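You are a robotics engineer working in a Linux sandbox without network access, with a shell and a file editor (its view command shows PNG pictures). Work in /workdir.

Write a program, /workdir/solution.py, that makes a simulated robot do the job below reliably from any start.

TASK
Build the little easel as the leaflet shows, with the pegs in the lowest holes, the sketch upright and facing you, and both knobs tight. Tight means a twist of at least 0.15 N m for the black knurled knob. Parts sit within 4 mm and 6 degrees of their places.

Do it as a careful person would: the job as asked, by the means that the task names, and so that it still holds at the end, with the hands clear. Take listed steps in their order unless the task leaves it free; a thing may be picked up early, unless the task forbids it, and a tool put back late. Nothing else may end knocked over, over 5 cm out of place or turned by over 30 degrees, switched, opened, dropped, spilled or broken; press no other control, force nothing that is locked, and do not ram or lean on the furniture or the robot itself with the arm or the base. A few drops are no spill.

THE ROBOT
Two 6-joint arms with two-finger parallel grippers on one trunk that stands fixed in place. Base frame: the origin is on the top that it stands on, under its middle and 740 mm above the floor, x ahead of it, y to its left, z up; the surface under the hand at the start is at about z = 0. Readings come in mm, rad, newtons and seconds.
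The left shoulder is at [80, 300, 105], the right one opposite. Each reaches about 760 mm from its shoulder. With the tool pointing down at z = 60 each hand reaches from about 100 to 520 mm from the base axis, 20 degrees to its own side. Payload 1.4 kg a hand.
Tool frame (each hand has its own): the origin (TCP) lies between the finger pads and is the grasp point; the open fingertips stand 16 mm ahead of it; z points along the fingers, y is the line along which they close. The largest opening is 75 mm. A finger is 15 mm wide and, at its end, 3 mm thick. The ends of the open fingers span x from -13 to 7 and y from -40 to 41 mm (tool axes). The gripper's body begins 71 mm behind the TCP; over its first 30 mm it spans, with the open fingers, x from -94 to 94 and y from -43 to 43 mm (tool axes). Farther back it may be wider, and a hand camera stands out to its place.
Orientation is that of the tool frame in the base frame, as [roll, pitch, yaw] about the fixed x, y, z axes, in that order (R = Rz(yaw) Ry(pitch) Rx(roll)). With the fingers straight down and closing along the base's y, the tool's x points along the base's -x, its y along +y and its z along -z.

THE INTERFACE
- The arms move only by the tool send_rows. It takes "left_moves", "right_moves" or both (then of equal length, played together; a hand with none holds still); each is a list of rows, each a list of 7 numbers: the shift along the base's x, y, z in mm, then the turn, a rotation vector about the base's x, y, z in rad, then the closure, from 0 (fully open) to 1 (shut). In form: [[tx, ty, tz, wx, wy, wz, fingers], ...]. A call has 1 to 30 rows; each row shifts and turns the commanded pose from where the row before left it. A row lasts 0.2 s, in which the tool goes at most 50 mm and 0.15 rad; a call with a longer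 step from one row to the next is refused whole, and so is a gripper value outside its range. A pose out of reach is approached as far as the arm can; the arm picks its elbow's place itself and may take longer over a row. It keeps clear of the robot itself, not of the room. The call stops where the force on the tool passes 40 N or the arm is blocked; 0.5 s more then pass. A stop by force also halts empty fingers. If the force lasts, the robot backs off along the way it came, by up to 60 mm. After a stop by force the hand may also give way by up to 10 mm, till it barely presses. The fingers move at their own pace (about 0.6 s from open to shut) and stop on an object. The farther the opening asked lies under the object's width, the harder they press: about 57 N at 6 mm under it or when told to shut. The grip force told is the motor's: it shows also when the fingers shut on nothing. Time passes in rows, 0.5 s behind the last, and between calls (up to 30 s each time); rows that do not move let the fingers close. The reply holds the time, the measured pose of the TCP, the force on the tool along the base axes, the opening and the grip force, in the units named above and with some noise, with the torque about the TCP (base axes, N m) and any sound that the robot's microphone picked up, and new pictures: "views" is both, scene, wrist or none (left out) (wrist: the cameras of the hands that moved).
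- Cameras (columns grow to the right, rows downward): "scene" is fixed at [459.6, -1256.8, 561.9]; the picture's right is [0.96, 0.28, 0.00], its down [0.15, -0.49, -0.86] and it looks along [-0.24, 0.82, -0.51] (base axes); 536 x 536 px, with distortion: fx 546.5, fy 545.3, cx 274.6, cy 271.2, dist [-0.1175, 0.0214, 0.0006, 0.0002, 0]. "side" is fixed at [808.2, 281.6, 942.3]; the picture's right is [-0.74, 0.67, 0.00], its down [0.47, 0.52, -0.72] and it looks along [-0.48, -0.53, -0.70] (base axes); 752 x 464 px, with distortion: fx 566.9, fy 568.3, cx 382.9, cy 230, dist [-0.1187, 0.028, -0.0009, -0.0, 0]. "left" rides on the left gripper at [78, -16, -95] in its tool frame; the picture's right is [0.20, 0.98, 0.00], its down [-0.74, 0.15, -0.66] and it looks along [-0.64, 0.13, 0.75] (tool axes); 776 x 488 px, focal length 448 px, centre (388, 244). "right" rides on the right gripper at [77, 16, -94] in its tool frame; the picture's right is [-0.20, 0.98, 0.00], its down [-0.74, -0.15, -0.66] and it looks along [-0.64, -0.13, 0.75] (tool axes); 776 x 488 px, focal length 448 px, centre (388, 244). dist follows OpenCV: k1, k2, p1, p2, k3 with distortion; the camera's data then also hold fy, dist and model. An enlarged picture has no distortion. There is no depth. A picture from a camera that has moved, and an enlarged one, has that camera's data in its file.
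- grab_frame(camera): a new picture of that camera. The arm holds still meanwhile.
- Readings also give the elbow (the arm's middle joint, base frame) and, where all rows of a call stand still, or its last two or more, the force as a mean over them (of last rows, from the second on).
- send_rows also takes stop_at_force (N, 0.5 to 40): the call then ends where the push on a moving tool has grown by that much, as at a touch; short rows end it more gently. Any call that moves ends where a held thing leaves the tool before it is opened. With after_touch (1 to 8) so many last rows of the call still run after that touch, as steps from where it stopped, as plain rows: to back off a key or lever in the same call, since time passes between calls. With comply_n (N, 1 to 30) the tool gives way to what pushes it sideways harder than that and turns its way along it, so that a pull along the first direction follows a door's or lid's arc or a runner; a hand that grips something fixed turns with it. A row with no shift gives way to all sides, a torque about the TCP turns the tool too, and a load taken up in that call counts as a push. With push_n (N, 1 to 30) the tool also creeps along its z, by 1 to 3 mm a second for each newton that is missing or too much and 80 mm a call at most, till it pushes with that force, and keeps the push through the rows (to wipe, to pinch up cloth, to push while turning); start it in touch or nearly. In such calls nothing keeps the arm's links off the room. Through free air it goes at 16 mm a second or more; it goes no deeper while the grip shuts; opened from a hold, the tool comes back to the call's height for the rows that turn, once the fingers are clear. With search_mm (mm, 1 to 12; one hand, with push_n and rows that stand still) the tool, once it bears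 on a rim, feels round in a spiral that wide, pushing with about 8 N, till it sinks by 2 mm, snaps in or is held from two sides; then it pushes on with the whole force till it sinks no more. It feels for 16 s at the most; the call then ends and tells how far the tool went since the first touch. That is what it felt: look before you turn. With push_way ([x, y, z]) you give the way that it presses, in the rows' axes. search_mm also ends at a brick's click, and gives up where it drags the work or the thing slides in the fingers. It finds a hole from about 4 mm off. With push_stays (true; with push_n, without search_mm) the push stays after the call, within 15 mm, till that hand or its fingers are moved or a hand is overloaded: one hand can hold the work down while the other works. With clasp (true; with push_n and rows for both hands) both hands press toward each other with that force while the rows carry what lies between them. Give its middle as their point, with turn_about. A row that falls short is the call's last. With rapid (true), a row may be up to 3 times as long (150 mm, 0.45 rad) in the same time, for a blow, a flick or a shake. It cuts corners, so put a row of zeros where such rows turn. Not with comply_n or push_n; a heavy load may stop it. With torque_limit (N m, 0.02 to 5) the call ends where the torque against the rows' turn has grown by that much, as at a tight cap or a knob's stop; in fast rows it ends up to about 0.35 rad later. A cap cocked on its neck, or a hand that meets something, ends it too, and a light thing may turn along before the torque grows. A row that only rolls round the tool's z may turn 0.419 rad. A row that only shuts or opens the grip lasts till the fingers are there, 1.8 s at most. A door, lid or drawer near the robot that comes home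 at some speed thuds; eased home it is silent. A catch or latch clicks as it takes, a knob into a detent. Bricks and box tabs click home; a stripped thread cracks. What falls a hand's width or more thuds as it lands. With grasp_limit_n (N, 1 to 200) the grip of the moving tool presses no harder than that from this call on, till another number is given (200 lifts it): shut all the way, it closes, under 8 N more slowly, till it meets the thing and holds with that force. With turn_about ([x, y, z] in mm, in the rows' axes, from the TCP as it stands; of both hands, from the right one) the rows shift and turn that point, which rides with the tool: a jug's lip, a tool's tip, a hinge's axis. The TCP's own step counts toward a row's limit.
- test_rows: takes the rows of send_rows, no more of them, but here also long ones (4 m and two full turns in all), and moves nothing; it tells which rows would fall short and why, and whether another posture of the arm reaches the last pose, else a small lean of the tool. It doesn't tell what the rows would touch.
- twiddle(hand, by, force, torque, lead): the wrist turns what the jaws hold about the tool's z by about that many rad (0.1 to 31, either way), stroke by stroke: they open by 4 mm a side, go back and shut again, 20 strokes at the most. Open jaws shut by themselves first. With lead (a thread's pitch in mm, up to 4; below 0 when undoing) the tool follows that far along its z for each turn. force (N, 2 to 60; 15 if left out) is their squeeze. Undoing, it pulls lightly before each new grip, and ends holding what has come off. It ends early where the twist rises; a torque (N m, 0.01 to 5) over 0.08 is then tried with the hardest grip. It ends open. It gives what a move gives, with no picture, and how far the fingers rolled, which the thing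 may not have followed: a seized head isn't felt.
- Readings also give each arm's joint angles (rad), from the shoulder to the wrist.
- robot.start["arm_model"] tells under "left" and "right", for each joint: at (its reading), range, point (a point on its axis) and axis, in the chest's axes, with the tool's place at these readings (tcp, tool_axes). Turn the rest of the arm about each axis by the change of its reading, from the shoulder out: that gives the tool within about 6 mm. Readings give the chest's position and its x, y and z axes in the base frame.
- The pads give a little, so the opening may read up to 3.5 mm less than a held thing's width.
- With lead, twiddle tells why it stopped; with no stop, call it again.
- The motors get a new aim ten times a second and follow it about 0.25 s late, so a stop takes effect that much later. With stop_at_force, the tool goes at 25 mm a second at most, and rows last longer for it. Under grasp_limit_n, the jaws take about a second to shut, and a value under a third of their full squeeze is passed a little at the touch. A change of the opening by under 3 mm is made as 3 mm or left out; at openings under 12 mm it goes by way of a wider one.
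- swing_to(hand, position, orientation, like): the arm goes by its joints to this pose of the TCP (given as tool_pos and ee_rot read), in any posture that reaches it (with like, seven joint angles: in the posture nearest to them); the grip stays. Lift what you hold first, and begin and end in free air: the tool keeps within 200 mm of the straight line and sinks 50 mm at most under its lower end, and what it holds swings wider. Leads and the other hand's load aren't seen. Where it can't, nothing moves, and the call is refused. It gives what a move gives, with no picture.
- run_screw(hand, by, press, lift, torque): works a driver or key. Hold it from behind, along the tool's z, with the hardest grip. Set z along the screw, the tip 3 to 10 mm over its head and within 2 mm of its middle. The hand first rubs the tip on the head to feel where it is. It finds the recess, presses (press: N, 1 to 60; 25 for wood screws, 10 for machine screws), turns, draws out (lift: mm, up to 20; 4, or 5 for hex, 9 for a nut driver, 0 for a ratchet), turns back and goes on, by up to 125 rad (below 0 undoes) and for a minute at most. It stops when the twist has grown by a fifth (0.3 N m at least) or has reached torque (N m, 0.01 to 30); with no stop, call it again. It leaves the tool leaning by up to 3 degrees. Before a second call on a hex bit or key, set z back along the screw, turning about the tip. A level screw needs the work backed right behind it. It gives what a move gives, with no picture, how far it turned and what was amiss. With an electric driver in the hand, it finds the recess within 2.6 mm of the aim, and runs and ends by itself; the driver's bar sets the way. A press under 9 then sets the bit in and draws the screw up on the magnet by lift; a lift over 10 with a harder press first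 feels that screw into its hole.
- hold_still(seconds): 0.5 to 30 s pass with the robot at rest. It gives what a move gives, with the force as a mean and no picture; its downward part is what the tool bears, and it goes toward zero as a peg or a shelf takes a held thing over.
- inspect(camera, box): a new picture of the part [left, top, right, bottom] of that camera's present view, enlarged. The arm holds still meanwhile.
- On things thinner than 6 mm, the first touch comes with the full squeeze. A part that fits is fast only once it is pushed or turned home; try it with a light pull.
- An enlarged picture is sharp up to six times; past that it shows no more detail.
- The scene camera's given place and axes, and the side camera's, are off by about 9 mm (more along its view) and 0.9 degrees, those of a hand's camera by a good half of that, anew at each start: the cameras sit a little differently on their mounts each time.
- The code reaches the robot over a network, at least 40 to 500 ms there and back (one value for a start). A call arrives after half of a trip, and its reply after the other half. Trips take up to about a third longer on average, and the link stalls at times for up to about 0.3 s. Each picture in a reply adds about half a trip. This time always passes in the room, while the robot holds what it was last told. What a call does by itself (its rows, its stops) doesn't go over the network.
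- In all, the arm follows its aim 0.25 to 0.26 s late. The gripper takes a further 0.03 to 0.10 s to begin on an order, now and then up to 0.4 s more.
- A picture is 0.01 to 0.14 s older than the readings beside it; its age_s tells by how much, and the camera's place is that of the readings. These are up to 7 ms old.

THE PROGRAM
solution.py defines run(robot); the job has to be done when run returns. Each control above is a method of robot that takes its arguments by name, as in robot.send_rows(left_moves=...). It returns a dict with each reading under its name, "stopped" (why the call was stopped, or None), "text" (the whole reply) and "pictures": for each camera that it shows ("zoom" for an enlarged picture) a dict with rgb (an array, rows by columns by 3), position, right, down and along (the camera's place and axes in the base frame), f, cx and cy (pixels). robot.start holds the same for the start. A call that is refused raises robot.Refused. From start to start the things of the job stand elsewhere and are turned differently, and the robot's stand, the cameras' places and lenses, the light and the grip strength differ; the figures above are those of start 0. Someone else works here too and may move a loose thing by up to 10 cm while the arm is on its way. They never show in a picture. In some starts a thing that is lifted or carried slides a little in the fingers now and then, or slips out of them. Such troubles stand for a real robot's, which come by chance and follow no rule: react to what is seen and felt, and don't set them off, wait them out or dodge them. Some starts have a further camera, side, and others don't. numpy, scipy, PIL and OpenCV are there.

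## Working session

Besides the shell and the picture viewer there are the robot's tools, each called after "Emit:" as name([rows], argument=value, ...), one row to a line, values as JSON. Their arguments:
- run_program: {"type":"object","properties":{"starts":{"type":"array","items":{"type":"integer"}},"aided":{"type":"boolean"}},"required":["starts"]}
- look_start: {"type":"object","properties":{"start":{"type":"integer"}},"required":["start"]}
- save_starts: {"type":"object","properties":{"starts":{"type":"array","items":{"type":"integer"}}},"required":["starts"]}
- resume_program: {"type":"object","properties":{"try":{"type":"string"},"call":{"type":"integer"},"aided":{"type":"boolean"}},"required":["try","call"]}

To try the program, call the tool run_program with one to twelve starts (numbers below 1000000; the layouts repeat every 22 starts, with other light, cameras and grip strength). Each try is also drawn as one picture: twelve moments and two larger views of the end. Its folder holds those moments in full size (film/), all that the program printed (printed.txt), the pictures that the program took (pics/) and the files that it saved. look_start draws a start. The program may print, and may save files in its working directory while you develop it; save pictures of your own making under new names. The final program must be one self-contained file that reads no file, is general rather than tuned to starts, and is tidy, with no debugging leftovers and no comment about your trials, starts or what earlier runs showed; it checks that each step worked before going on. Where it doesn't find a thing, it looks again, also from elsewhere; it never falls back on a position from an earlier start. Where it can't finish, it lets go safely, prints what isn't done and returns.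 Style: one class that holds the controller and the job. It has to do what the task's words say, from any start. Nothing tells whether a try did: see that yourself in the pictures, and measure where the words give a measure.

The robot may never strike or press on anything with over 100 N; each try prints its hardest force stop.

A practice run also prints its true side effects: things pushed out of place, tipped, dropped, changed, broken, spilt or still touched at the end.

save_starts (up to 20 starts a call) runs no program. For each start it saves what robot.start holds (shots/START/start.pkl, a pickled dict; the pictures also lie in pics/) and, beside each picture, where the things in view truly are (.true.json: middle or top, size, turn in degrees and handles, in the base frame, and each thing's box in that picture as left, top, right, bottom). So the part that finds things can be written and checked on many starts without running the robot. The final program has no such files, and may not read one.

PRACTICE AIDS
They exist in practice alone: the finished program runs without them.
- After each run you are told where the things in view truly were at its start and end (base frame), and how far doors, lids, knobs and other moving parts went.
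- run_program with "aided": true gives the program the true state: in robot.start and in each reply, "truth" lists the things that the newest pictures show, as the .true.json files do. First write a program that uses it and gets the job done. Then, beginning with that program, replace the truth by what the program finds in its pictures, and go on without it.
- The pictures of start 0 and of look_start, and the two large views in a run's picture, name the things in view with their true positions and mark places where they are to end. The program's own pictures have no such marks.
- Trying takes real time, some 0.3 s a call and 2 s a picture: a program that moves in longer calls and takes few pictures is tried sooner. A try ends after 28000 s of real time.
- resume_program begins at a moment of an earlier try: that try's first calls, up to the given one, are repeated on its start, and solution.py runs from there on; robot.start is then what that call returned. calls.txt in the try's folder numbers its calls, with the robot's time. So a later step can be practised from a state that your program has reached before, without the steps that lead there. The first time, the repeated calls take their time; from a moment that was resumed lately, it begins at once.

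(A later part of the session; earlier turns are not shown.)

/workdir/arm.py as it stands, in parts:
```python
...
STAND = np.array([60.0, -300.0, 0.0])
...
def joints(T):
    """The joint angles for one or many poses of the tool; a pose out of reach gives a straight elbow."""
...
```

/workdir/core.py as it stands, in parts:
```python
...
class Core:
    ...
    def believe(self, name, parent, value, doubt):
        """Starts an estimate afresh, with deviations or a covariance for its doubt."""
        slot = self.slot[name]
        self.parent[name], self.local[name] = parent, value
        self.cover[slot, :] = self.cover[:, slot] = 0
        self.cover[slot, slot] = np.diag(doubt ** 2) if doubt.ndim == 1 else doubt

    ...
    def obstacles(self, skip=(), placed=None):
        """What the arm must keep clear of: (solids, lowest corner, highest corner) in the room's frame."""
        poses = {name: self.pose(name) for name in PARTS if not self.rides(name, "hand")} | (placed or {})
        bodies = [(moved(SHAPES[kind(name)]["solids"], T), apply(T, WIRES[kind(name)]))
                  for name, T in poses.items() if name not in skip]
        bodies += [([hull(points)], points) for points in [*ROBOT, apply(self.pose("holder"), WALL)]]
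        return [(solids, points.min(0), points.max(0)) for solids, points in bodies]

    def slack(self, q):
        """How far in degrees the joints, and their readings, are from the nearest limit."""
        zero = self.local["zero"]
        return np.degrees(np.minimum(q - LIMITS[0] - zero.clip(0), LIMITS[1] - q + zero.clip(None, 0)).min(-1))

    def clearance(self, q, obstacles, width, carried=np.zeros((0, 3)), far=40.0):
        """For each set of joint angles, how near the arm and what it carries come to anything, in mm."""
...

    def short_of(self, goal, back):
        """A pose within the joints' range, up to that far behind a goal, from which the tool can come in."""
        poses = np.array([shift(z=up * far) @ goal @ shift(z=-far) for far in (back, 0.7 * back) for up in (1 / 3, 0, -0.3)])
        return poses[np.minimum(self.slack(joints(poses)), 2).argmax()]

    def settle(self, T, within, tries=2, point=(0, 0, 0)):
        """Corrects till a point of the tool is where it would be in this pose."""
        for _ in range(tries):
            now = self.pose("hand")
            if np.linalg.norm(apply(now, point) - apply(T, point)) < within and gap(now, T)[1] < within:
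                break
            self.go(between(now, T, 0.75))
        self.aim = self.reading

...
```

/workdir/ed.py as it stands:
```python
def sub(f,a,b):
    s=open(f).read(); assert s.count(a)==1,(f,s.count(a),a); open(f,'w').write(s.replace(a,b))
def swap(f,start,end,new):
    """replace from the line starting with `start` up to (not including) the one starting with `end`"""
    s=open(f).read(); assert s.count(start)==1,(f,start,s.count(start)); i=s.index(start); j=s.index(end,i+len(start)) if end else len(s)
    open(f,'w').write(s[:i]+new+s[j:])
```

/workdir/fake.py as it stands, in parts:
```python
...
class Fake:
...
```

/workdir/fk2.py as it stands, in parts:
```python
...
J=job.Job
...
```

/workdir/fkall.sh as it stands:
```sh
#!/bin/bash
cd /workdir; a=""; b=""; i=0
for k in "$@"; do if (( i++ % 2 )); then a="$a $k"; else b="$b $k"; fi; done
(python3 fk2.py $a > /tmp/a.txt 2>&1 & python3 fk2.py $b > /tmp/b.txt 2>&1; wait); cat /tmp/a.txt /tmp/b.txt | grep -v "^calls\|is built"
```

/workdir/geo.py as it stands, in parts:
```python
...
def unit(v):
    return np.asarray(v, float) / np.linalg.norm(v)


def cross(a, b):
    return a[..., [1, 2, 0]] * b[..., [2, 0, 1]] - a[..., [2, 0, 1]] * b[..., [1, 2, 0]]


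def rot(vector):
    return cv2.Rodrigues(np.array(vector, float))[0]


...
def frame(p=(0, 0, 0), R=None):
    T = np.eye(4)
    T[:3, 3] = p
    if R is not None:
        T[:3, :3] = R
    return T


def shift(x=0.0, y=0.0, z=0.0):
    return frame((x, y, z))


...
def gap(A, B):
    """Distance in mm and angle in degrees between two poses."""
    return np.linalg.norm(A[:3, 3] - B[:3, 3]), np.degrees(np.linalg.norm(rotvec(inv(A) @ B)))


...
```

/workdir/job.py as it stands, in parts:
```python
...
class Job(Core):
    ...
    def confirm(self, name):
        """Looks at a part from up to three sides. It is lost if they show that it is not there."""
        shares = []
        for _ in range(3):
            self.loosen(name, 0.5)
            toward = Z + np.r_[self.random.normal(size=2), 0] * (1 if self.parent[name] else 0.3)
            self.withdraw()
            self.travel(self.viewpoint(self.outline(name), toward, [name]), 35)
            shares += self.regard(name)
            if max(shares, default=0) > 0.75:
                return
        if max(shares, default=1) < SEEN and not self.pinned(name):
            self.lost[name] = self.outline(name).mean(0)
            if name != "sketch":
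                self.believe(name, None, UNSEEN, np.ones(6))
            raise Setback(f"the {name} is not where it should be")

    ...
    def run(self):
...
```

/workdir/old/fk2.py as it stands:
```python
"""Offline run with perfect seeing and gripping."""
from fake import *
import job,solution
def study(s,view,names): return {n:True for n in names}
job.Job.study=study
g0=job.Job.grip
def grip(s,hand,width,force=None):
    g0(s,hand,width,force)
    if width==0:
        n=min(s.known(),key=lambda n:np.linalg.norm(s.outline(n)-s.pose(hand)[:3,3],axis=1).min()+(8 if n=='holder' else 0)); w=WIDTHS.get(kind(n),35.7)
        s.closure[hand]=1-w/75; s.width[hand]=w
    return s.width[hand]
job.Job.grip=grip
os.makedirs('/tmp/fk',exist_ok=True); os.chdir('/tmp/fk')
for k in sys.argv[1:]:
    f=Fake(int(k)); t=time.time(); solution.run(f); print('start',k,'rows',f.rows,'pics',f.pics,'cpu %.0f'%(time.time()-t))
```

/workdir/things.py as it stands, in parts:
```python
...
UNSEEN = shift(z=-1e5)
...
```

```bash
cd /workdir && cat things.py arm.py; cat build.py drv.py devk.py fake.py fk2.py t_built.py
```

```text
from collections import namedtuple
from arm import *

# ---------------------------------------------------------------- the kit
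# Each part has its origin under its middle or between its holes, x to the easel's front and z up;
# a brace has it under its tall side, and a peg at its tip, with z toward its head.

POSTS = (-60, 60)


def bar(x0, x1, half, height, hole):
    holes = [opening(hole(y), 2, z, facing) for y in POSTS for z, facing in ((height, 1), (0, -1))]
    return shape(box(x0, x1, -half, half, 0, height), *holes)


def front(body):
    return body | {"edges": [edge for edge in body["edges"] if max(edge[2][0], edge[3][0]) > 0.5]}


def square(half):
    return lambda y: rectangle(-half, half, y - half, y + half)


SHAPES = {
    "plinth": shape(box(-70, 83, -100, 100, 2, 28), opening(rectangle(37.8, 74, -76, 76), 2, 28, 1, 0),
                    *[opening(square(9.2)(y), 2, 28, 1, skip=(3,)) for y in POSTS],
                    *[opening(rectangle(-60.5, -9.2, y - 4.3, y + 4.3), 2, 28, 1, skip=(1,)) for y in POSTS]),
    "trough": shape(prism([(-17, -72), (-14, -75), (14, -75), (17, -72), (17, 72), (14, 75), (-14, 75), (-17, 72)],
                          2, 0, 16)),
    "upright": shape(box(-9, 9, -9, 9, 0, 210), rod(0, 0, 3, 210, 231.5, (False, False)), rod(0, 0, 2.2, 231.5, 234, (False, True)),
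                     *[opening(circle(0, z, 4.15, 8), 0, 9 * f, f) for z in (65.5, 110.5, 155.5) for f in (1, -1)]),
    "brace": shape(prism([(0, 0), (0, 46), (-14, 46), (-50, 14), (-50, 0)], 1, -4, 4)),
    "peg": shape(rod(0, 0, 2.55, 0, 1.7, (True, False)), rod(0, 0, 4, 1.7, 30.9, (False, False)),
                 rod(0, 0, 9, 30.9, 53.5, (True, False)), rod(0, 0, 7.45, 53.5, 55, (False, True))),
    "ledge": shape(bar(-16, 35, 95, 24, square(9.6)), opening(rectangle(15.5, 22.5, -66, 66), 2, 24, 1)),
    "sketch": shape(box(-3, 3, -65, 65, 0, 100)),
    "clamp": bar(-16, 32, 85, 20, square(10)),
    "rail": bar(-13, 13, 85, 14, lambda y: circle(0, y, 4.2, 8)),
    "knob": shape(rod(0, 0, 14.8, 4.1, 16), rod(0, 0, 6.8, 0, 4.1, (True, False)), opening(circle(0, 0, 3.1, 8), 2, 16, 1)),
    "holder": shape(box(-15, 95, -85, 85, 0, 20)),
    "leaflet": shape(front(prism([(96.5, 0), (-55, 265), (-96.5, 0)], 1, -210, 210))),
}
WIRES = {name: wire(model) for name, model in SHAPES.items()}
STOWED = {"sketch": shift(0, 0, 6), "brace 1": shift(85, -65, 8), "brace 2": shift(85, -20, 8),
          "peg 1": shift(65, 22, 3), "peg 2": shift(65, 66, 3)}
LYING = shift(117, 0, 9) @ turn(Y, -90)
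# How parts may lie on the table, where that is not as they stand in the easel.
RESTS = {"upright": [LYING], "peg": [shift(z=9) @ turn(Y, angle) for angle in (90, -90)],
         "brace": [turn(Z, yaw) @ shift(z=4 * abs(way)) @ turn(X, 90 * way) for way in (1, -1, 0) for yaw in (0, 180)]}
PARTS = ["holder", "plinth", "leaflet", "ledge", "clamp", "upright 1", "upright 2", "rail", "trough", "knob 1", "knob 2",
         *STOWED]
# Warmth and lightness, each from and to, counted from the table's.
TINTS = dict.fromkeys(SHAPES, (0.55, 3, -0.35, 3)) | {
    "clamp": (0.5, 3, -3, 0.25), "peg": (0.5, 3, -3, 3), "trough": (0.1, 0.55, -0.35, 3), "knob": (0.1, 0.6, -3, -0.05),
    "holder": (0.22, 0.75, -0.3, 3), "leaflet": (0.2, 3, -0.2, 3), "table": (-3, 0.17, -3, 3)}
TABLE = (-425, 320)  # from the wall to the front edge, along the holder's x
WALL = corners(TABLE[0] - 200, TABLE[0], -1500, 900, 0, 900)
UNSEEN = shift(z=-1e5)
WHOLE = {"plinth": 0.4, "holder": 0.6, "upright": 0.97}  # how much of a thing tells it from others
SEEN = 0.55  # the share of a thing's edges that a picture has to show


def kind(name):
    return name.split()[0]


def room_doubt(name, T, mm, degrees):
    """The covariance of a part's pose T, from deviations along the room's axes and about the part's middle."""
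    A = adjoint(inv(T) @ frame(apply(T, WIRES[kind(name)]).mean(0))) * spread(mm, degrees)
    return A @ A.T


def grasp(point, down, across, lean):
    """The tool's pose on a part. A lean above 0 lifts the camera, one below 0 lowers it."""
    z = rot(np.radians(lean) * across) @ down
    return frame(point, np.c_[cross(across, z), across, z])


def tipped(point, down, across, lean):
    """A grasp that has the fingertips' deepest corner level with this point, and their middle over it."""
    return grasp(point - down * 5.7 * abs(np.sin(np.radians(lean))), down, across, lean) @ shift(1, 0, -16)


def alike(name):
    """The turns that do not change a part's shape."""
    count = {"trough": 2, "upright": 2, "rail": 2, "peg": 24, "knob": 24}.get(kind(name), 1)
    return np.array([turn(Z, 360 * i / count) for i in range(count)])


def far_grasps(name, T):
    """Grasps for a long part that lies far off at this pose, near an end or with the hand rolled to one side.

    Each is a cost, the tool's pose on the part, and how the part rolls as the pads close on it."""
    points = wire(SHAPES[kind(name)]["body"])
    middle, along, down = (points.min(0) + points.max(0)) / 2, np.eye(3)[np.ptp(points, axis=0).argmax()], np.round(-T[2, :3])
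    return [(abs(at) / 25 + abs(lean) / 40 + abs(roll) / 6, tipped(middle + at * along, down, way * cross(down, along), lean),
             about(middle, frame(R=rot(np.radians(roll) * along))))
            for at in (-50, -25, 0, 25, 50) for way in WAYS for lean in (0, -15, -25, -35, -45) for roll in (-22, -11, 0, 11, 22)]


def held_width(name, G):
    return 50 if kind(name) == "brace" and abs(G[0, 1]) > 0.9 else WIDTHS[kind(name)]


def cheapest(G, cost):
    """The cheapest grasps and their costs, for both ways round that the hand can be."""
    G, cost = G.reshape(-1, 4, 4), cost.ravel()
    order = np.argsort(cost)[:np.isfinite(cost).sum()]
    same = G[order, :3, 1] @ G[order[0], :3, 1] > 0
    chosen = np.r_[order[same][:18], order[~same][:14]]
    return G[chosen], cost[chosen]


WAYS = (1, -1)
WIDTHS = {"plinth": 35.7, "trough": 34, "upright": 18, "brace": 8, "peg": 18, "ledge": 51, "sketch": 6, "clamp": 48,
          "rail": 26, "knob": 30}
# Grasps as (cost, the tool's pose on the part).
GRASPS = {
    "trough": [(abs(y) / 30 + abs(lean) / 30, tipped((0, y, 9), -Z, X, lean)) for y in (0, -20, 20) for lean in (0, -10, 10, -20)],
    "upright": [((z - 50) / 40 + abs(lean + 30) / 25, tipped(z * Z + 5.5 * down, down, cross(down, Z), lean))
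                for z in (50, 65, 80, 100) for down in (X, Y) for lean in (-36, -30, -24, -16, -8, 0)],
    "brace": [(abs(x + 17) / 10 + abs(z - 16) / 10, tipped((x, 0, z), -Z, way * Y, lean))
              for x in (-13, -17, -21) for z in (16, 20) for way in WAYS for lean in range(-56, 30, 4)],
    "peg": [(abs(lean) / 60, tipped((0, lean / 14, 36), -Z, X, lean))
            for lean in (-62, -54, -45, -40, -35, -25, -15, 0, 15, 25, 35, 40, 45, 54, 62)],
    "sketch": [(abs(y) / 60 + abs(lean) / 90, tipped((0, y, 74), -Z, way * X, lean))
               for y in range(-45, 46, 15) for way in WAYS for lean in range(-50, 31, 10)],
    "knob": [(abs(lean + 39) / 10, tipped((0, lean / 14, 5), -Z, X, lean)) for lean in (-39, -33, -27)],
}
for name, x, z in (("ledge", 9.5, 5), ("clamp", 8, 4), ("rail", 0, 3)):
    GRASPS[name] = [(abs(y) / 25 + abs(lean) / 40, tipped((x, y, z), -Z, way * X, lean))
                    for y in (0, -10, 10, -20, 20) for way in WAYS for lean in range(-45, 15, 5)]
GRASPS["ledge"] += [(y / 20 - 3, tipped((9.5, way * y, z), -Z, way * X, lean))
                    for y in (76, 80, 84) for z in (3, 6) for way in WAYS for lean in (-44, -47, -50)]
# Grasps across its length by which a fallen brace is stood up again.
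RIGHTING = np.array([tipped((-25, way * y, 3), -Z, way * X, lean) for way in WAYS for y in (-3, -4) for lean in (39, 42, 45)])
TWISTS = [tipped((0, lean / 14, 5), -Z, X, lean) for lean in (-36, -42, -48, -55, -62)]
# Grasps by which the growing easel is slid over the table: the width held, the spare opening, the grasps.
HANDLES = {
    "plinth": (35.7, 4.5, [(abs(lean + 10) / 20, tipped((-28, side * 82.2, 21), -Z, way * Y, lean))
                           for side in WAYS for way in WAYS for lean in (0, -10, -20)]),
    "upright": (18, 14, [(z / 40 + abs(lean - 25) / 25, tipped(z * Z + 8 * down, down, cross(Z, down), lean))
                         for z, lean in ((75, 20), (75, 28), (75, 34), (90, 28), (90, 38), (100, 45), (112, 48))
                         for down in (Y, X, -X)]),
}
# Pushes that swivel the finished easel clockwise: the point, the way, and the point about which it then turns.
SHOVES = [((83, -76, 14), -X, (6, 110, 0)), ((59, 100, 14), -Y, (-145, 0, 0)),
          ((-70, 76, 14), X, (6, -110, 0)), ((-46, -100, 14), Y, (157, 0, 0))]
ASKEW = 18  # how far in degrees the easel may look past the robot
SEATS = {"trough": shift(55.7, 0, 23), "ledge": shift(z=78), "sketch": shift(19, 0, 87), "clamp": shift(z=178),
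         "rail": shift(z=214.5)}
for number, y in enumerate(POSTS, 1):
    SEATS |= {f"upright {number}": shift(0, y, 4), f"brace {number}": shift(-9.5, y, 16),
              f"peg {number}": shift(-21, y, 69.5) @ turn(Y, 90), f"knob {number}": shift(0, y, 235)}
HOSTS = dict.fromkeys(SEATS, "plinth") | {"peg 1": "upright 1", "peg 2": "upright 2", "sketch": "ledge",
                                          "knob 1": "rail", "knob 2": "rail"}
BARS = {"ledge": (12, 0.4), "clamp": (10, 0.7), "rail": (7, 0.8)}  # their holes' middle height and play
# How far, in mm and degrees, a touch may shift a part in its seat.
LOOSENESS = {"upright": (0.7, 2), "ledge": ([3, 3, 4], 2), "clamp": ([7, 7, 4], 2), "rail": ([8, 8, 1], [1, 2, 2]),
             "sketch": ([0.7, 2, 3], [1, 4, 1]), "knob": ([1, 1, 0.5], 1)}
THREAD = 6.5  # how far a knob goes down from where it first rests on its stud, by 1 mm a turn
ORDER = ["trough", "upright 1", "upright 2", "brace 1", "brace 2", "peg 1", "peg 2", "ledge", "sketch", "clamp", "rail",
         "knob 2", "knob 1"]
KNOBS = ORDER[-2:]
PINNED_BY = {"upright 1": ["peg 1"], "upright 2": ["peg 2"], "ledge": ["sketch"], "sketch": ["clamp"], "clamp": ["rail"], "rail": KNOBS}
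# The parts that are fitted with the easel's front at one angle to the arm.
STAGES = [(ORDER[:1], 0), (ORDER[1:5], -66), (ORDER[5:], -108)]

# A part goes in with one corner ahead, slides till that corner bears, and then is set straight.
# entry: its height over the seat at the first touch; clear: how much higher it has to come in;
# corner: the leading one; tilt: about x and y; dip: how far the corner then sinks; slide: from where to where;
# stroke: how far it is pushed between two looks; rise: how much later a second hole meets its post;
# sides: the signs of x that may lead.
Lead = namedtuple("Lead", "entry clear corner tilt dip slide stroke rise sides", defaults=(0, WAYS))
LEADS = {"trough": Lead(5, 0, (17, 75), (2.2, 8), 1.5, ((-2.5, -3), (2.5, 3)), 10),
         "upright": Lead(24, 0, (9, 9), (4, 4), 1.3, (-1.8, 2), 20, 0, (1,)),
         "brace": Lead(12, 0, (0, 4), (8, 1.5), 1.2, (-2.2, 1.5), 12, 0, (1,)),
         "peg": Lead(30, 0, (2, 2), (3, 3), 0.8, (-1, 1.2), 13),
         "ledge": Lead(136, 24, (9, 69), (4, 4), 1.3, (1.8, -6), 45, 8.4),
         "sketch": Lead(15, 0, (3, 65), (3, 8), 1.2, ((-0.5, -4), (3.5, 3)), 16, 0, (1,)),
         "clamp": Lead(36, 24, (9, 69), (4, 4), 1.3, (1.5, -6), 20, 8.4),
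         "rail": Lead(24, 0, (2, 62), (2.5, 5), 0.5, (1, -5), 20, 5.2),
         "knob": Lead(3, 0, (2, 2), (4.5, 4.5), 0.6, (1.2, -2.5), 6)}


def depth_of(lead):
    """How far a part is led in before it is pushed home."""
    return min(lead.entry, lead.rise + min(8, lead.stroke / 2))


def lead_in(name, sides):
    """How a part finds its way in: poses seen from its seat, each with how far it is pressed on, and at which point."""
    lead = LEADS[kind(name)]
    (start, end), steps = np.array(lead.slide, float), []
    corner = np.r_[np.multiply(sides, lead.corner), 0]
    for level, point in ((0, corner), (lead.rise, corner * [1, -1, 1]))[:1 + (lead.rise > 0)]:
        touch = -level - lead.dip
        steps += [(start, 4 - level, 1, 0, point), (start, touch, 1, 0, point), (start, touch, 1, 2, point),
                  (end, touch, 1, 2.5, point), (end, touch - 1.5, 1, 2, point)]
    deep = depth_of(lead)
    steps += [(end / 2, 1 - deep, 0, 1.5, point), (0, -deep, 0, 1.5 * (deep == lead.entry), point)]
    tilt = np.radians([-sides[1] * lead.tilt[0], sides[0] * lead.tilt[1], 0])
    return [(shift(*np.multiply(sides, aside), lead.entry + height) @ about(corner, frame(R=rot(share * tilt))), depth, point)
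            for aside, height, share, depth, point in steps]
from geo import *

# ---------------------------------------------------------------- the right arm, which does the whole job

STAND = np.array([60.0, -300.0, 0.0])
LINKS = np.array([[0, 0, 0], [20, 0, 105], [0, 0, 264], [-60, 0, 245], [0, 0, 73.9], [0, 0, 0]])
AXES = [2, 1, 1, 1, 0, 2]
REACH = np.array([44, 0, 167.0])
LIMITS = np.array([[-2.0, -1.536, 0.45, -1.536, -1.536, -2.059], [2.0, 2.059, 3.054, 1.536, 1.536, 2.059]])
FLEX = np.radians([0, 0.04, 0.06, 0.55, 0.4, 0.4])
PLAY = np.radians([0.25, 0.22, 0.25, 0.3, 0.3, 0.35])
GIVE = 1 / np.array([350, 350, 350, 35, 35, 35])
MOUNT = twist([77.8, 16.1, -95.3, -0.5154, -0.6321, 1.6896])


def spin(axis, angles):
    """Turns about x, y or z (0, 1, 2) by an array of angles in rad."""
    T = np.tile(np.eye(4), np.shape(angles) + (1, 1))
    i, j = (axis + 1) % 3, (axis + 2) % 3
    T[..., i, i] = T[..., j, j] = np.cos(angles)
    T[..., j, i] = np.sin(angles)
    T[..., i, j] = -np.sin(angles)
    return T


def chain(q):
    """The frames of the six links and of the tool, for one or many sets of joint angles."""
    T, frames = frame(STAND), []
    for i, (link, axis) in enumerate(zip(LINKS, AXES)):
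        T = T @ frame(link) @ spin(axis, q[..., i])
        frames.append(T)
    return np.stack(frames + [T @ frame(REACH)], axis=-3)


def joints(T):
    """The joint angles for one or many poses of the tool; a pose out of reach gives a straight elbow."""
    wrist = T[..., :3, 3] - T[..., :3, :3] @ REACH - STAND
    pan = np.arctan2(wrist[..., 1], wrist[..., 0])
    R = spin(2, -pan) @ T
    pitch = np.arctan2(R[..., 0, 2], R[..., 2, 2]) % (2 * np.pi)
    out = np.hypot(wrist[..., 0], wrist[..., 1]) - LINKS[1, 0] - LINKS[4, 2] * np.sin(pitch)
    up = wrist[..., 2] - LINKS[1, 2] - LINKS[4, 2] * np.cos(pitch)
    upper, fore = np.linalg.norm(LINKS[2:4], axis=1)
    bend = np.arccos(np.clip((out ** 2 + up ** 2 - upper ** 2 - fore ** 2) / (2 * upper * fore), -1, 1))
    shoulder = np.arctan2(out, up) - np.arctan2(fore * np.sin(bend), upper + fore * np.cos(bend))
    elbow = bend - np.arctan2(LINKS[3, 0], LINKS[3, 2])
    return np.stack([pan, shoulder, elbow, pitch - shoulder - elbow, -np.arcsin(np.clip(R[..., 1, 2], -1, 1)),
                     np.arctan2(R[..., 1, 0], R[..., 1, 1])], axis=-1)


def burden(q):
    """The torque in N m that the arm's own weight puts on each joint, roughly."""
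    F = chain(q)
    at = F[:, :3, 3]
< truncated lines 259-299 >
... corners(-88, 34, -39, 39, -36, 108), 25),
              (2, 0, corners(-85, -5, -32, 32, 0, 235), 30), (1, 0, corners(-38, 38, -42, 42, 0, 305), 38)]
    pieces += [(6, side, part * [1, side, 1], pitch) for part, pitch in ((tip, 6), (root, 11)) for side in (1, -1)]
    return [(link, side, hull(part), skin(np.unique(part, axis=0), pitch)) for link, side, part, pitch in pieces]


def finger_outline(width):
    """The outline of the two fingers as the hand's camera sees it, in the tool's frame."""
    edges = []
    for side in (1, -1):
        points = [[4.5, 0, 16], [-6.8, 0, 16], [-52.7, 2.6, -35], [4.5, 3.3, 16], [4.7, 8, -11.3], [5, 21.9, -45]]
        tip, heel, slope, outer, kink, root = (points + Y * width / 2) * [1, side, 1]
        edges += [(heel, slope, X, X, side * Y), (outer, kink, X, X, -side * Y), (kink, root, X, X, -side * Y),
                  (tip, outer, X, X, -Z)]
    return shape({"edges": edges})


ARM = arm_pieces()
# Joint angles at which the hand's camera overlooks the table, stretch by stretch.
SURVEY = np.radians([[20, -19, 73, 80, -20, 105], [-10, -10, 83, 80, -50, 105], [-35, -19, 73, 80, -20, 105],
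                     [-50, -10, 83, 80, -40, 105], [-77, -19, 73, 80, -28, 100]])
ROBOT = [corners(-50, 50, -50, 50, 0, 900), corners(0, 500, 250, 350, 0, 450)]
"""python3 build.py [dev [RESUME]] -> solution.py"""
import re,sys
dev='dev' in sys.argv
def body(f): return ''.join(l for l in open(f) if not re.match(r'(from|import) ',l)).strip('\n')
geo,arm,things,core,job=map(body,('geo.py','arm.py','things.py','core.py','job.py'))
head='''"""Builds the little easel with the right arm, by sight.

Every part is found by fitting its edges to the pictures, and one Kalman filter keeps the parts, the cameras and the
arm's own errors in step. The parts go on in the leaflet's order, each led in corner first and checked once it is let
go. Then the knobs are turned till they resist, and the easel is swivelled to face the robot.
"""
from collections import namedtuple
from contextlib import suppress
from itertools import pairwise, product

import cv2
import numpy as np
from scipy.spatial import ConvexHull
from scipy.spatial.transform import Rotation
'''
m=re.match(r'class Job\(Core\):\n    def __init__\(self, robot\):\n        super\(\).__init__\(robot\)\n(.*?\n)\n',job,re.S)
mark='\n    # ------------------------------------------------------------ what is where'
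core=core.replace('class Core:\n','class EaselBuilder:\n    """Sees, plans and moves; run() does the whole job."""\n\n').replace(mark,m.group(1)+mark)
text=head+'\n'+geo+'\n\n\n'+arm+'\n\n\n'+things+'\n\n\n# ---------------------------------------------------------------- the controller and the job\n\n'+core+'\n\n'+job[m.end():]+'\n'
if dev:
    show=open('show.py').read(); show=show[show.index('def draw'):show.index('def rectify')]
    drv=body('drv.py').replace('DevMix,Job','DevMix,EaselBuilder').replace('Job.','EaselBuilder.').replace('job.print=tell',"globals()['tell']=tell")
    text=re.sub(r'(?<![a-z_])print\(','tell(',text)
    if len(sys.argv)>2: drv=drv.replace('RESUME=None',f'RESUME={sys.argv[2]!r}')
    text+='\nimport sys,os,pickle,signal,time,copy,traceback,builtins\n'+show+body('devk.py')+'\n'+drv+'\n'
else:
    text=''.join(l for l in text.splitlines(True) if not re.match(r'\s*self\.(log|trace)\(',l))
    text+='\n\ndef run(robot):\n    EaselBuilder(robot).run()\n'
open('solution.py','w').write(text); compile(text,'solution.py','exec'); print(len(text.splitlines()),'lines')
import sys,glob,traceback; sys.path.insert(0,'/workdir')
from devk import *
from job import *
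import job
LIMIT=5400; STOP=os.environ.get("STOP"); RESUME=None
class Done(BaseException): pass
class B(DevMix,Job):
    def say(s,*a): s.robot.log('==',*a)
    def calibrate(s):
        s.log('FOUND',s.known()); s.save('survey'); Job.calibrate(s); s.log('FIXED',s.fixed); s.check(); s.save('cal')
    def secure(s,name):
        new=not s.mounted(name)
        if new: s.log('STEP',name)
        Job.secure(s,name)
        if new: s.log('OFF',name,s.off_seat(name)); s.check([name]); s.save(name.replace(' ',''))
        if name==STOP: raise Done
    def face_robot(s):
        new=s.askew(s.pose('plinth'))>=ASKEW
        if new: s.log('STEP face')
        Job.face_robot(s)
        if new: s.check(['plinth']); s.save('face%d'%len(s.tight))
    def tighten(s,name):
        s.log('STEP tighten',name); Job.tighten(s,name); s.check([name]); s.save('tight'+name[-1])
    def recover(s):
        s.log('RECOVER'); s.fails=getattr(s,'fails',0)+1
        if s.fails>8: raise Done
        Job.recover(s)
def run(robot):
    watchdog(LIMIT)
    if RESUME and robot.start.get('time_s',0)>1:
        b=B.restore(robot,RESUME)
    else: b=B(Proxy(robot))
    def tell(*a):
        e=sys.exc_info()[1]; where=[x.name for x in traceback.extract_tb(e.__traceback__)][2:] if e else ''
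        print(f'#{b.robot.n}',*a,*where); b.log('SAY',*a,where)
    job.print=tell
    try: b.run()
    except Done: pass
    b.check(); print('calls',b.robot.n,'t %.0f'%b.robot.time,'real %.0f'%(time.time()-b.robot.t0))
import sys,os,pickle,signal,time,copy
from core import *
from show import draw
np.set_printoptions(precision=2,suppress=True,linewidth=200)
def watchdog(sec):
    def h(*a): print('WATCHDOG'); raise SystemExit('watchdog')
    signal.signal(signal.SIGALRM,h); signal.alarm(sec)
class Proxy:
    """Counts and logs calls, keeps the newest truth."""
    def __init__(s,robot,n=0):
        s._r=robot; s.start=robot.start; s.Refused=robot.Refused; s.n=n; s.last_truth=[]; s.t0=time.time(); s.time=robot.start.get('time_s',0)
        s.f=open('log.txt','w'); s.raw=open('raw.pkl','wb'); s.spent={}; s.take(robot.start)
    def take(s,r):
        if r.get('truth'): s.last_truth=r['truth']
    def log(s,*a): print(*a,file=s.f,flush=True)
    def __getattr__(s,name):
        fn=getattr(s._r,name)
        def call(**kw):
            t0=time.time(); r=fn(**kw); s.n+=1; s.take(r); s.time=r.get('time_s',s.time); s.last=r; s.spent[name]=s.spent.get(name,0)+time.time()-t0
            pickle.dump((s.n,name,kw,{k:v for k,v in r.items() if k not in('pictures','truth','text')}),s.raw); s.raw.flush()
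            if name=='send_rows':
                for h in ['right']:
                    if h+'_moves' in kw:
                        m=np.array(kw[h+'_moves']); o={k:(np.round(v,2).tolist() if not isinstance(v,(str,bool)) else v) for k,v in kw.items() if 'moves' not in k}
                        s.log(f'#{s.n} t{s.time:.0f} {h[0]} {len(m)}r',m[:,:3].sum(0).round(1),np.degrees(m[:,3:6].sum(0)).round(1),'c%.2f'%m[-1,6],o or '','->',np.array(r[h+'_tool_pos']),'F',np.array(r[h+'_force']),'T',np.array(r[h+'_ft_torque']),'w',r[h+'_gripper_width'],'g',r[h+'_grasp_force'],r['stopped'] or '')
                extra=[l for l in r['text'].split('\n') if not l.startswith(('left_','right_','time_s','chest','left joints','right joints')) and l.strip()]
                if extra: s.log('   TEXT',' | '.join(extra)[:400])
            else: s.log(f'#{s.n}',name,kw)
            return r
        return call
TRUE={'easel plinth':'plinth','easel upright':'upright','easel brace':'brace','ledge peg':'peg','dust trough':'trough','easel ledge':'ledge','cornfield sketch':'sketch','dark clamp bar':'clamp','easel top rail':'rail','black knurled knob':'knob'}
def centre(k):
    w=WIRES[k]; c=(w.min(0)+w.max(0))/2
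    if k=='plinth': c[2]=14
    return c
def true_poses(things):
    out={};cnt={}
    for t in things:
        k=TRUE.get(t['name'])
        if k in(None,'brace','peg'): continue
        c=t['centre']; T=flat(c[0],c[1],t['yaw']-90)
        if k=='upright': T=T@LYING
        else: T=T@shift(-centre(k)[0])
        if k=='sketch': k='holder'
        if k in('upright','knob'): cnt[k]=cnt.get(k,0)+1; k=f'{k} {cnt[k]}'
        out[k]=T
    return out
class DevMix:
    def trace(s,view,name,found):
        T=s.relation(view['camera'],name)[0]; k=kind(name)
        d=untwist(inv(T@frame(centre(k)))@found['pose']@frame(centre(k)))
        s.robot.log(f"   see {view['camera']} {name}: share {found['share']:.2f} n {found['pieces']} odds {found.get('odds',0):.1f} d",d[:3].round(1),np.degrees(d[3:]).round(1))
        os.makedirs('obs',exist_ok=True)
        if 'im' not in view: view['im']=view['rgb'].copy(); view['id']=f"{s.robot.n:04d}_{view['camera']}"; cv2.imwrite(f"obs/{view['id']}.png",view['rgb'][:,:,::-1])
        H=s.relation(view['camera'],name)[1]
        with open('obs/obs.pkl','ab') as f: pickle.dump(dict(id=view['id'],f=view['f'],centre=view['centre'],pose=view['pose'],name=name,guess=T,cover=H@s.cover@H.T,found=found,parent=s.parent[name],screens=[p.astype('f4') for p in s.screens(view['camera'],[name])]),f)
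        draw(view,[(SHAPES[k],found['pose'],s.screens(view['camera'],[name]))],view['im'],(255,0,0) if found['share']>.55 else (255,255,0))
        os.makedirs('ov',exist_ok=True); cv2.imwrite(f"ov/{s.robot.n:04d}_{view['camera']}.jpg",view['im'][:,:,::-1])
    def log(s,*a): s.robot.log(*a)
    def say(s,*a): print(*a); s.robot.log('==',*a)
    def from_truth(s):
        for k,T in true_poses(s.robot.last_truth).items(): s.believe(k,None,T,spread([3,3,.3],[.1,.1,2])); s.lost.pop(k)
    def check(s,names=None):
        """true places in the true plinth's frame, and the estimates' errors there"""
        out=[]; P=s.pose('plinth'); pl=[t for t in s.robot.last_truth if t['name']=='easel plinth']
        Q=true_poses(pl)['plinth'] if pl else P
        for n in names or s.known():
            k=kind(n); c=apply(s.pose(n),centre(k)); ts=[t for t in s.robot.last_truth if TRUE.get(t['name'])==k]
            if ts:
                t=min(ts,key=lambda t:np.linalg.norm(c-t['centre'])); loc=apply(inv(Q),t['centre'])
                out.append(f"{n} err{(c-t['centre']).round(1)}" if n=='plinth' else f"{n} TRUE{loc.round(1)} err{(apply(inv(P),c)-loc).round(1)} yaw{wrap(t['yaw']-90-heading(Q)):.0f} tilt{t['tilt']}")
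        s.say('; '.join(out))
    def save(s,tag):
        d={k:v for k,v in s.__dict__.items() if k!='robot'}
        pickle.dump((s.robot.n,d),open(f'ck_{tag}.pkl','wb')); s.say(f'CK {tag} call {s.robot.n} t {s.robot.time:.0f} real {time.time()-s.robot.t0:.0f} '+' '.join(f'{k[:4]} {v:.0f}' for k,v in s.robot.spent.items()))
    @classmethod
    def restore(cls,robot,path):
        n,d=pickle.load(open(path,'rb')); s=cls.__new__(cls); s.__dict__.update(d); s.robot=Proxy(robot,n); s.note(robot.start); return s

def observations(run):
    out=[];views={}
    with open(f'{run}/obs/obs.pkl','rb') as f:
        while f.peek(1): out.append(pickle.load(f)|{'run':run})
    return out
def view_of(o):
    C=o['pose']; return make_view(dict(rgb=cv2.imread(f"{o['run']}/obs/{o['id']}.png")[:,:,::-1],f=o['f'],cx=o['centre'][0]+.5,cy=o['centre'][1]+.5,position=C[:3,3],right=C[:3,0],down=C[:3,1],along=C[:3,2]))
"""Kinematics-only stand-in for the robot, to test planning code offline."""
from devk import *
class Fake:
    class Refused(Exception): pass
    def __init__(s,k):
        import json
        s.start=pickle.load(open(f'/workdir/shots/{k}/start.pkl','rb')); th={}
        for c in('scene','side','right','left'):
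            f=f'/workdir/shots/{k}/pics/000_{c}.true.json'
            if os.path.exists(f):
                for t in json.load(open(f))['things']: th[t['name'],tuple(t['centre'])]=t
        s.start['truth']=list(th.values()); s.r={k:v for k,v in s.start.items() if k not in('pictures','truth')}; s.r['text']=''
        s.T={h:frame(s.r[h+'_tool_pos'],Rotation.from_euler('xyz',s.r[h+'_ee_rot']).as_matrix()) for h in ['right']}; s.rows=0; s.pics=0
    def send_rows(s,**kw):
        for h in ['right']:
            rows=kw.get(h+'_moves',[]); assert len(rows)<=30
            for r in rows:
                assert np.linalg.norm(r[:3])<=50 and np.linalg.norm(r[3:6])<=.15,r
                s.T[h]=frame(s.T[h][:3,3]+r[:3],rot(r[3:6])@s.T[h][:3,:3]); s.r[h+'_gripper_width']=75*(1-r[6]); s.rows+=1
            s.r[h+'_tool_pos']=s.T[h][:3,3].round(1).tolist(); s.r[h+'_ee_rot']=Rotation.from_matrix(s.T[h][:3,:3]).as_euler('xyz').tolist()
        return dict(s.r)
    def grab_frame(s,camera,name=None):
        p=dict(s.start['pictures'][camera]); s.pics+=1
        if camera=='right':
            C=s.T[camera]@MOUNT; p.update(position=C[:3,3],right=C[:3,0],down=C[:3,1],along=C[:3,2],rgb=np.full_like(p['rgb'],100))
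        return {'pictures':{name or camera:p},'stopped':None,'text':''}
    def inspect(s,camera,box): return s.grab_frame(camera,'zoom')
if __name__=='__main__':
    import solution
    os.makedirs('/tmp/fk',exist_ok=True); os.chdir('/tmp/fk')
    for k in sys.argv[1:]:
        f=Fake(int(k)); t=time.time(); solution.run(f); print('start',k,'rows',f.rows,'pics',f.pics,'cpu %.0f'%(time.time()-t))
"""Offline run with perfect seeing and gripping."""
from fake import *
import job,drv,traceback
J=job.Job
TRUTH=pickle.load(open('/workdir/truth.pkl','rb'))
J.study=lambda s,view,names:{n:1 for n in names}
J.orient=lambda s,v:None
J.find_leaflet=lambda s:None
J.sight_easel=lambda s:True
def shut(s,name,w): s.grip(w)
J.shut=shut
def locate(s):
    if s.lost:
        s.robot.last_truth=TRUTH[int(k)%22]; s.from_truth(); assert list(s.lost)==['leaflet'],s.lost; s.lost.clear(); H=s.pose('holder'); s.lay('leaflet',H@flat(-240,-625,0) if abs(heading(H))<20 else flat(295,-582,45),5,2)
J.locate=locate
def stroke(s,name,G,start,end,pace,old=J.stroke):
    s.spread_to(30); s.spread_to=lambda w:None
    try: old(s,name,G,start,end,pace)
    finally: del s.spread_to
    return s.off_seat(name)[2]<-6.4
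J.stroke=stroke
DevMix.check=lambda s,n=None:None
DevMix.save=lambda s,t:s.log('CK',t,s.robot._r.rows,s.robot._r.pics,'%.0f'%(time.time()-s.robot.t0))
for k in sys.argv[1:]:
    os.makedirs(f'/tmp/fk/{k}',exist_ok=True); os.chdir(f'/tmp/fk/{k}')
    f=Fake(int(k)); t=time.time(); drv.LIMIT=500; drv.run(f)
    print('start',k,'rows',f.rows,'pics',f.pics,'cpu %.0f'%(time.time()-t),flush=True)
"""Offline run of the built solution.py with perfect seeing and gripping."""
import sys; sys.path.insert(0,'/workdir')
from fake import *
import solution
J=solution.EaselBuilder; TRUTH=pickle.load(open('/workdir/truth.pkl','rb')); k=int(sys.argv[1])
J.study=lambda s,view,names:{n:1 for n in names}; J.orient=lambda s,v:None; J.find_leaflet=lambda s:None; J.sight_easel=lambda s:True
J.shut=lambda s,name,w:s.grip(w)
def locate(s):
    if s.lost:
        for n,T in true_poses(TRUTH[k%22]).items(): s.believe(n,None,T,spread([3,3,.3],[.1,.1,2]))
        s.lost.clear(); s.lay('leaflet',s.pose('holder')@flat(-240,-625,0),5,2)
J.locate=locate
def stroke(s,name,G,start,end,pace,old=J.stroke):
    s.spread_to(30); s.spread_to=lambda w:None
    try: old(s,name,G,start,end,pace)
    finally: del s.spread_to
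    return s.off_seat(name)[2]<-6.4
J.stroke=stroke
os.makedirs('/tmp/fk/b',exist_ok=True); os.chdir('/tmp/fk/b'); f=Fake(k); del f.start['truth']; solution.run(f); print('rows',f.rows)
```

```bash
cd /workdir && export OMP_NUM_THREADS=1 && python3 - <<'E'
from ed import sub
sub('job.py','''            if name != "sketch":
                self.believe(name, None, UNSEEN, np.ones(6))''','''            if name not in ("sketch", "plinth"):
                self.believe(name, None, UNSEEN, np.ones(6))''')
E
time ./fkall.sh 4 2; cat ed.py; sed -n 55,100p arm.py
```

```text
start 2 rows 4178 pics 279 cpu 77
#684 setback: a pose is out of the arm's reach tighten tighten reach travel
#696 setback: a pose is out of the arm's reach tighten tighten reach travel
#707 setback: a pose is out of the arm's reach tighten tighten reach travel
#718 setback: a pose is out of the arm's reach tighten tighten reach travel
#728 setback: a pose is out of the arm's reach tighten tighten reach travel
#738 setback: a pose is out of the arm's reach tighten tighten reach travel
#748 setback: a pose is out of the arm's reach tighten tighten reach travel
#758 setback: a pose is out of the arm's reach tighten tighten reach travel
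#768 setback: a pose is out of the arm's reach tighten tighten reach travel
start 4 rows 3738 pics 327 cpu 112
def sub(f,a,b):
    s=open(f).read(); assert s.count(a)==1,(f,s.count(a),a); open(f,'w').write(s.replace(a,b))
def swap(f,start,end,new):
    """replace from the line starting with `start` up to (not including) the one starting with `end`"""
    s=open(f).read(); assert s.count(start)==1,(f,start,s.count(start)); i=s.index(start); j=s.index(end,i+len(start)) if end else len(s)
    open(f,'w').write(s[:i]+new+s[j:])
    masses = [((at[1] + at[2]) / 2, 1.2, 2), ((at[2] + at[3]) / 2, 0.9, 3), ((at[3] + at[4]) / 2, 0.45, 4),
              (apply(F[5], [0, 0, 36]), 0.35, 5), (apply(F[6], [-38, 0, -85]), 0.7, 6)]
    axes = F[np.arange(6), :3, AXES]
    return sum(np.where(np.arange(6) < count, (cross(place - at[:6], -Z) * axes).sum(1), 0) * kg * 0.00981
               for place, kg, count in masses)


def pressing(T, point, way, depth):
    """The aim that makes the soft arm, with its tool at T, push a point of the room straight along a way."""
    q = joints(T)
    F = chain(q)[:6]
    lever = cross(F[np.arange(6), :3, AXES], point - F[:, :3, 3]) @ way
    return chain(q + depth * GIVE * lever / (GIVE @ lever ** 2))[6]


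def hand_balls(width):
    """Balls round a hand, as x, y, z and radius, that the robot keeps apart from the rest of itself."""
    fingers = [[x, side * (y + width / 2), z, radius] for side in (1, -1)
               for x, y, z, radius in ((-10, 8, -59, 62), (-77, 6, -59, 62), (-2, 2, 2, 49))]
    return np.r_[[[83, 18, -115, 55], [-40, 0, -156, 70]], fingers]


def self_room(F, width, carried, idle):
    """For sets of frames, how far the hand and its load are from too near the arm itself or the idle hand."""
    balls, others = np.r_[hand_balls(width), np.insert(carried[::5], 3, 32, axis=1)], hand_balls(0)[1:]
    at = balls[:, :3] @ F[:, 6, :3, :3].transpose(0, 2, 1) + F[:, 6, None, :3, 3]
    along = (at - F[:, 1, None, :3, 3]) @ F[:, 1, :3, :3]
    stand = np.linalg.norm((np.abs(at - STAND) - [8, 77, 46]).clip(0), axis=2)
    upper = np.linalg.norm(along - along.clip(0, [0, 0, 264]), axis=2) - 15
    other = (np.linalg.norm(at[:, :8, None] - apply(idle, others[:, :3]), axis=3) - others[:, 3] - balls[:8, 3:]).min((1, 2))
    return np.minimum((np.minimum(stand, upper) - balls[:, 3]).min(1), other)


def arm_pieces():
    """Convex pieces of the arm: the link that carries each, the way it goes as the fingers open, planes, points."""
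    tip = np.r_[corners(-7, 4.5, 0, 3.3, 16, 16), corners(-31, 5, 0, 8, -11, -11)]
    root = np.r_[corners(-31, 5, 0, 8, -11, -11), corners(-62, 5, 1, 22, -45, -45), corners(-93, 5, 3, 22, -55, -71)]
    camera = apply(MOUNT, corners(-12, 12, -12, 12, -27, -1))
    stalk = np.r_[corners(-12, -12, -7, 7, -116, -101), apply(MOUNT, corners(-7, 7, -7, 7, -21, -7))]
    pieces = [(6, 0, camera, 10), (6, 0, stalk, 11), (6, 0, corners(-94, 10, -43, 43, -101, -71), 14),
              (6, 0, corners(-77, -11, -33, 33, -200, -101), 22), (3, 0, corners(-88, 34, -39, 39, -36, 108), 25),
              (2, 0, corners(-85, -5, -32, 32, 0, 235), 30), (1, 0, corners(-38, 38, -42, 42, 0, 305), 38)]
    pieces += [(6, side, part * [1, side, 1], pitch) for part, pitch in ((tip, 6), (root, 11)) for side in (1, -1)]
    return [(link, side, hull(part), skin(np.unique(part, axis=0), pitch)) for link, side, part, pitch in pieces]


real	1m53.591s
user	2m49.589s
sys	0m4.363s
```

```bash
cd /workdir && export OMP_NUM_THREADS=1 && grep -n "STEP\|SAY\|slide" /tmp/fk/4/log.txt | tail -30; cat > t_so.py <<'E'
import sys; sys.argv=['x']
from fk2 import *
old=J.short_of
def so(s,goal,back):
    poses = np.array([shift(z=up * far) @ goal @ shift(z=-far) for far in (back, 0.7 * back,.5*back) for up in (1 / 3, 0, -0.3)])
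    sl=s.slack(joints(poses))
    if sl[0]<2: print(s.current,'goal',s.slack(joints(goal)).round(1),np.degrees(joints(goal)).round(0),sl.round(1),np.degrees(joints(poses[1])).round(0))
    return old(s,goal,back)
J.short_of=so
import fk2
fk2.k='4'
os.chdir('/tmp/fk/4'); f=Fake(4); drv.LIMIT=500; drv.run(f)
E
python3 t_so.py 2>&1 | tail -30
```

```text
229:slide upright 1 13 [411.94 -80.08 -76.  ] [-9.01  0.   83.12]
241:slide upright 1 13 [411.94 -80.08 -76.  ] [-9.01  0.   83.12]
250:slide upright 1 13 [411.94 -80.08 -76.  ] [-9.01  0.   83.12]
262:slide upright 1 21 [411.94 -80.08 -76.  ] [  0.    -7.69 123.22]
309:STEP peg 2
345:STEP ledge
409:STEP sketch
445:STEP clamp
548:STEP rail
594:STEP knob 2
624:STEP knob 1
654:STEP tighten knob 2
848:STEP tighten knob 1
849:SAY setback: a pose is out of the arm's reach ['tighten', 'tighten', 'reach', 'travel']
863:STEP tighten knob 1
864:SAY setback: a pose is out of the arm's reach ['tighten', 'tighten', 'reach', 'travel']
877:STEP tighten knob 1
878:SAY setback: a pose is out of the arm's reach ['tighten', 'tighten', 'reach', 'travel']
891:STEP tighten knob 1
892:SAY setback: a pose is out of the arm's reach ['tighten', 'tighten', 'reach', 'travel']
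904:STEP tighten knob 1
905:SAY setback: a pose is out of the arm's reach ['tighten', 'tighten', 'reach', 'travel']
917:STEP tighten knob 1
918:SAY setback: a pose is out of the arm's reach ['tighten', 'tighten', 'reach', 'travel']
930:STEP tighten knob 1
931:SAY setback: a pose is out of the arm's reach ['tighten', 'tighten', 'reach', 'travel']
943:STEP tighten knob 1
944:SAY setback: a pose is out of the arm's reach ['tighten', 'tighten', 'reach', 'travel']
956:STEP tighten knob 1
957:SAY setback: a pose is out of the arm's reach ['tighten', 'tighten', 'reach', 'travel']
clamp goal 13.3 [ 10.  41.  74.  73.  34. 105.] [-0.3  3.1  6.   4.4  6.6  8.6  7.4  8.9 10.3] [ 13.  42.  63.  85.  34. 109.]
knob 2 goal 8.8 [ 13.  34.  44.  79. -59. -63.] [-18.4 -17.2  -6.  -14.8  -6.   -1.   -5.6  -1.1   2. ] [  8.  46.  14. 105. -61. -73.]
knob 2 goal 11.1 [ 13.  32.  47.  77. -59. -63.] [-17.9 -10.5  -2.9  -9.2  -2.4   1.7  -1.6   1.9   4.6] [  8.  41.  26.  98. -61. -73.]
knob 1 goal 6.8 [ 16.   8.  75.  81. -53. -70.] [-15.  -10.3  -6.4  -7.9  -4.9  -2.3  -3.5  -1.4   0.4] [  9.  13.  62.  98. -55. -81.]
#684 setback: a pose is out of the arm's reach tighten tighten reach travel
knob 1 goal 6.8 [ 16.   8.  75.  81. -53. -70.] [-15.  -10.3  -6.4  -7.9  -4.9  -2.3  -3.5  -1.4   0.4] [  9.  13.  62.  98. -55. -81.]
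#696 setback: a pose is out of the arm's reach tighten tighten reach travel
knob 1 goal 6.8 [ 16.   8.  75.  81. -53. -70.] [-15.  -10.3  -6.4  -7.9  -4.9  -2.3  -3.5  -1.4   0.4] [  9.  13.  62.  98. -55. -81.]
#707 setback: a pose is out of the arm's reach tighten tighten reach travel
knob 1 goal 6.8 [ 16.   8.  75.  81. -53. -70.] [-15.  -10.3  -6.4  -7.9  -4.9  -2.3  -3.5  -1.4   0.4] [  9.  13.  62.  98. -55. -81.]
#718 setback: a pose is out of the arm's reach tighten tighten reach travel
knob 1 goal 6.8 [ 16.   8.  75.  81. -53. -70.] [-15.  -10.3  -6.4  -7.9  -4.9  -2.3  -3.5  -1.4   0.4] [  9.  13.  62.  98. -55. -81.]
#728 setback: a pose is out of the arm's reach tighten tighten reach travel
knob 1 goal 6.8 [ 16.   8.  75.  81. -53. -70.] [-15.  -10.3  -6.4  -7.9  -4.9  -2.3  -3.5  -1.4   0.4] [  9.  13.  62.  98. -55. -81.]
#738 setback: a pose is out of the arm's reach tighten tighten reach travel
knob 1 goal 6.8 [ 16.   8.  75.  81. -53. -70.] [-15.  -10.3  -6.4  -7.9  -4.9  -2.3  -3.5  -1.4   0.4] [  9.  13.  62.  98. -55. -81.]
#748 setback: a pose is out of the arm's reach tighten tighten reach travel
knob 1 goal 6.8 [ 16.   8.  75.  81. -53. -70.] [-15.  -10.3  -6.4  -7.9  -4.9  -2.3  -3.5  -1.4   0.4] [  9.  13.  62.  98. -55. -81.]
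#758 setback: a pose is out of the arm's reach tighten tighten reach travel
knob 1 goal 6.8 [ 16.   8.  75.  81. -53. -70.] [-15.  -10.3  -6.4  -7.9  -4.9  -2.3  -3.5  -1.4   0.4] [  9.  13.  62.  98. -55. -81.]
#768 setback: a pose is out of the arm's reach tighten tighten reach travel
calls 768 t 0 real 103
```

```bash
cd /workdir && export OMP_NUM_THREADS=1 && python3 - <<'E'
from ed import sub,swap
swap('core.py','    def short_of(','    def settle(','''    def short_of(self, goal, back):
        """A pose within the joints' range, about that far behind a goal, from which the tool can come in."""
        pitch = unit(cross(Z, goal[:3, 3] - STAND))
        poses = np.array([shift(z=up * back) @ frame(goal[:3, 3], rot(np.radians(lean) * pitch) @ goal[:3, :3]) @ shift(z=-back)
                          for lean in (0, -5, 5, -10, 10, -15, 15, -20) for up in (1 / 3, 0)])
        return poses[np.minimum(self.slack(joints(poses)), 2).argmax()]

''')
E
cat > t_so.py <<'E'
import sys; ks=sys.argv[1:]; sys.argv=['x']
from fk2 import *
old=J.short_of
def so(s,goal,back):
    T=old(s,goal,back)
    if gap(T,goal)[1]>1 or s.slack(joints(T))<2: print(s.current,'goal',s.slack(joints(goal)).round(1),'lean',round(gap(T,goal)[1]),'slack',s.slack(joints(T)).round(1),'room',s.clearance(joints(T),s.obstacles(),44).round(1))
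    return T
J.short_of=so
import fk2
for k in ks:
    fk2.k=k; os.makedirs('/tmp/fk/'+k,exist_ok=True)
    os.chdir('/tmp/fk/'+k); f=Fake(int(k)); drv.LIMIT=500; drv.run(f); print('start',k,f.rows)
E
(python3 t_so.py 4 > /tmp/a.txt 2>&1 & python3 t_so.py 15 > /tmp/b.txt 2>&1; wait); cat /tmp/a.txt /tmp/b.txt
```

```text
knob 2 goal 8.8 lean 10 slack 8.6 room [27.8]
knob 2 goal 11.1 lean 5 slack 4.3 room [23.2]
knob 1 goal 6.8 lean 10 slack 2.4 room [23.6]
knob 1 goal 8.5 lean 10 slack 4.0 room [23.6]
#785 the easel is built
calls 785 t 0 real 92
start 4 4432
knob 2 goal 7.8 lean 5 slack 5.2 room [22.8]
knob 2 goal 9.8 lean 5 slack 2.3 room [37.6]
knob 1 goal 6.2 lean 20 slack -1.8 room [24.5]
knob 1 goal 7.6 lean 20 slack -0.4 room [18.]
#686 the easel is built
calls 686 t 0 real 82
start 15 4143
```

```bash
cd /workdir && export OMP_NUM_THREADS=1 && python3 - <<'E'
from ed import sub,swap
swap('core.py','    def short_of(','    def settle(','''    def short_of(self, goal, back):
        """A pose that far behind a goal from which the tool can come in, leaning no more than the joints' range asks."""
        leans = self.random.normal(size=(300, 3)) * np.linspace(0, 0.2, 300)[:, None]
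        poses = np.array([shift(z=back / 3 * (number % 2 == 0)) @ goal @ frame(R=rot(lean)) @ shift(z=-back)
                          for number, lean in enumerate(leans)])
        return poses[(np.linalg.norm(leans, axis=1) - np.minimum(self.slack(joints(poses)), 2) / 10).argmin()]

''')
E
(python3 t_so.py 7 > /tmp/a.txt 2>&1 & python3 t_so.py 15 > /tmp/b.txt 2>&1; wait); cat /tmp/a.txt /tmp/b.txt
```

```text
knob 2 goal 7.8 lean 4 slack 3.7 room [23.6]
knob 2 goal 9.8 lean 2 slack 1.9 room [24.3]
knob 1 goal 11.4 lean 7 slack 3.7 room [23.5]
knob 1 goal 12.9 lean 5 slack 2.7 room [22.9]
#687 the easel is built
calls 687 t 0 real 66
start 7 4071
knob 2 goal 7.8 lean 4 slack 2.9 room [23.6]
knob 2 goal 9.8 lean 3 slack 2.6 room [24.4]
knob 1 goal 6.2 lean 10 slack 3.0 room [22.4]
knob 1 goal 7.6 lean 9 slack 3.2 room [23.3]
#688 the easel is built
calls 688 t 0 real 62
start 15 4141
```

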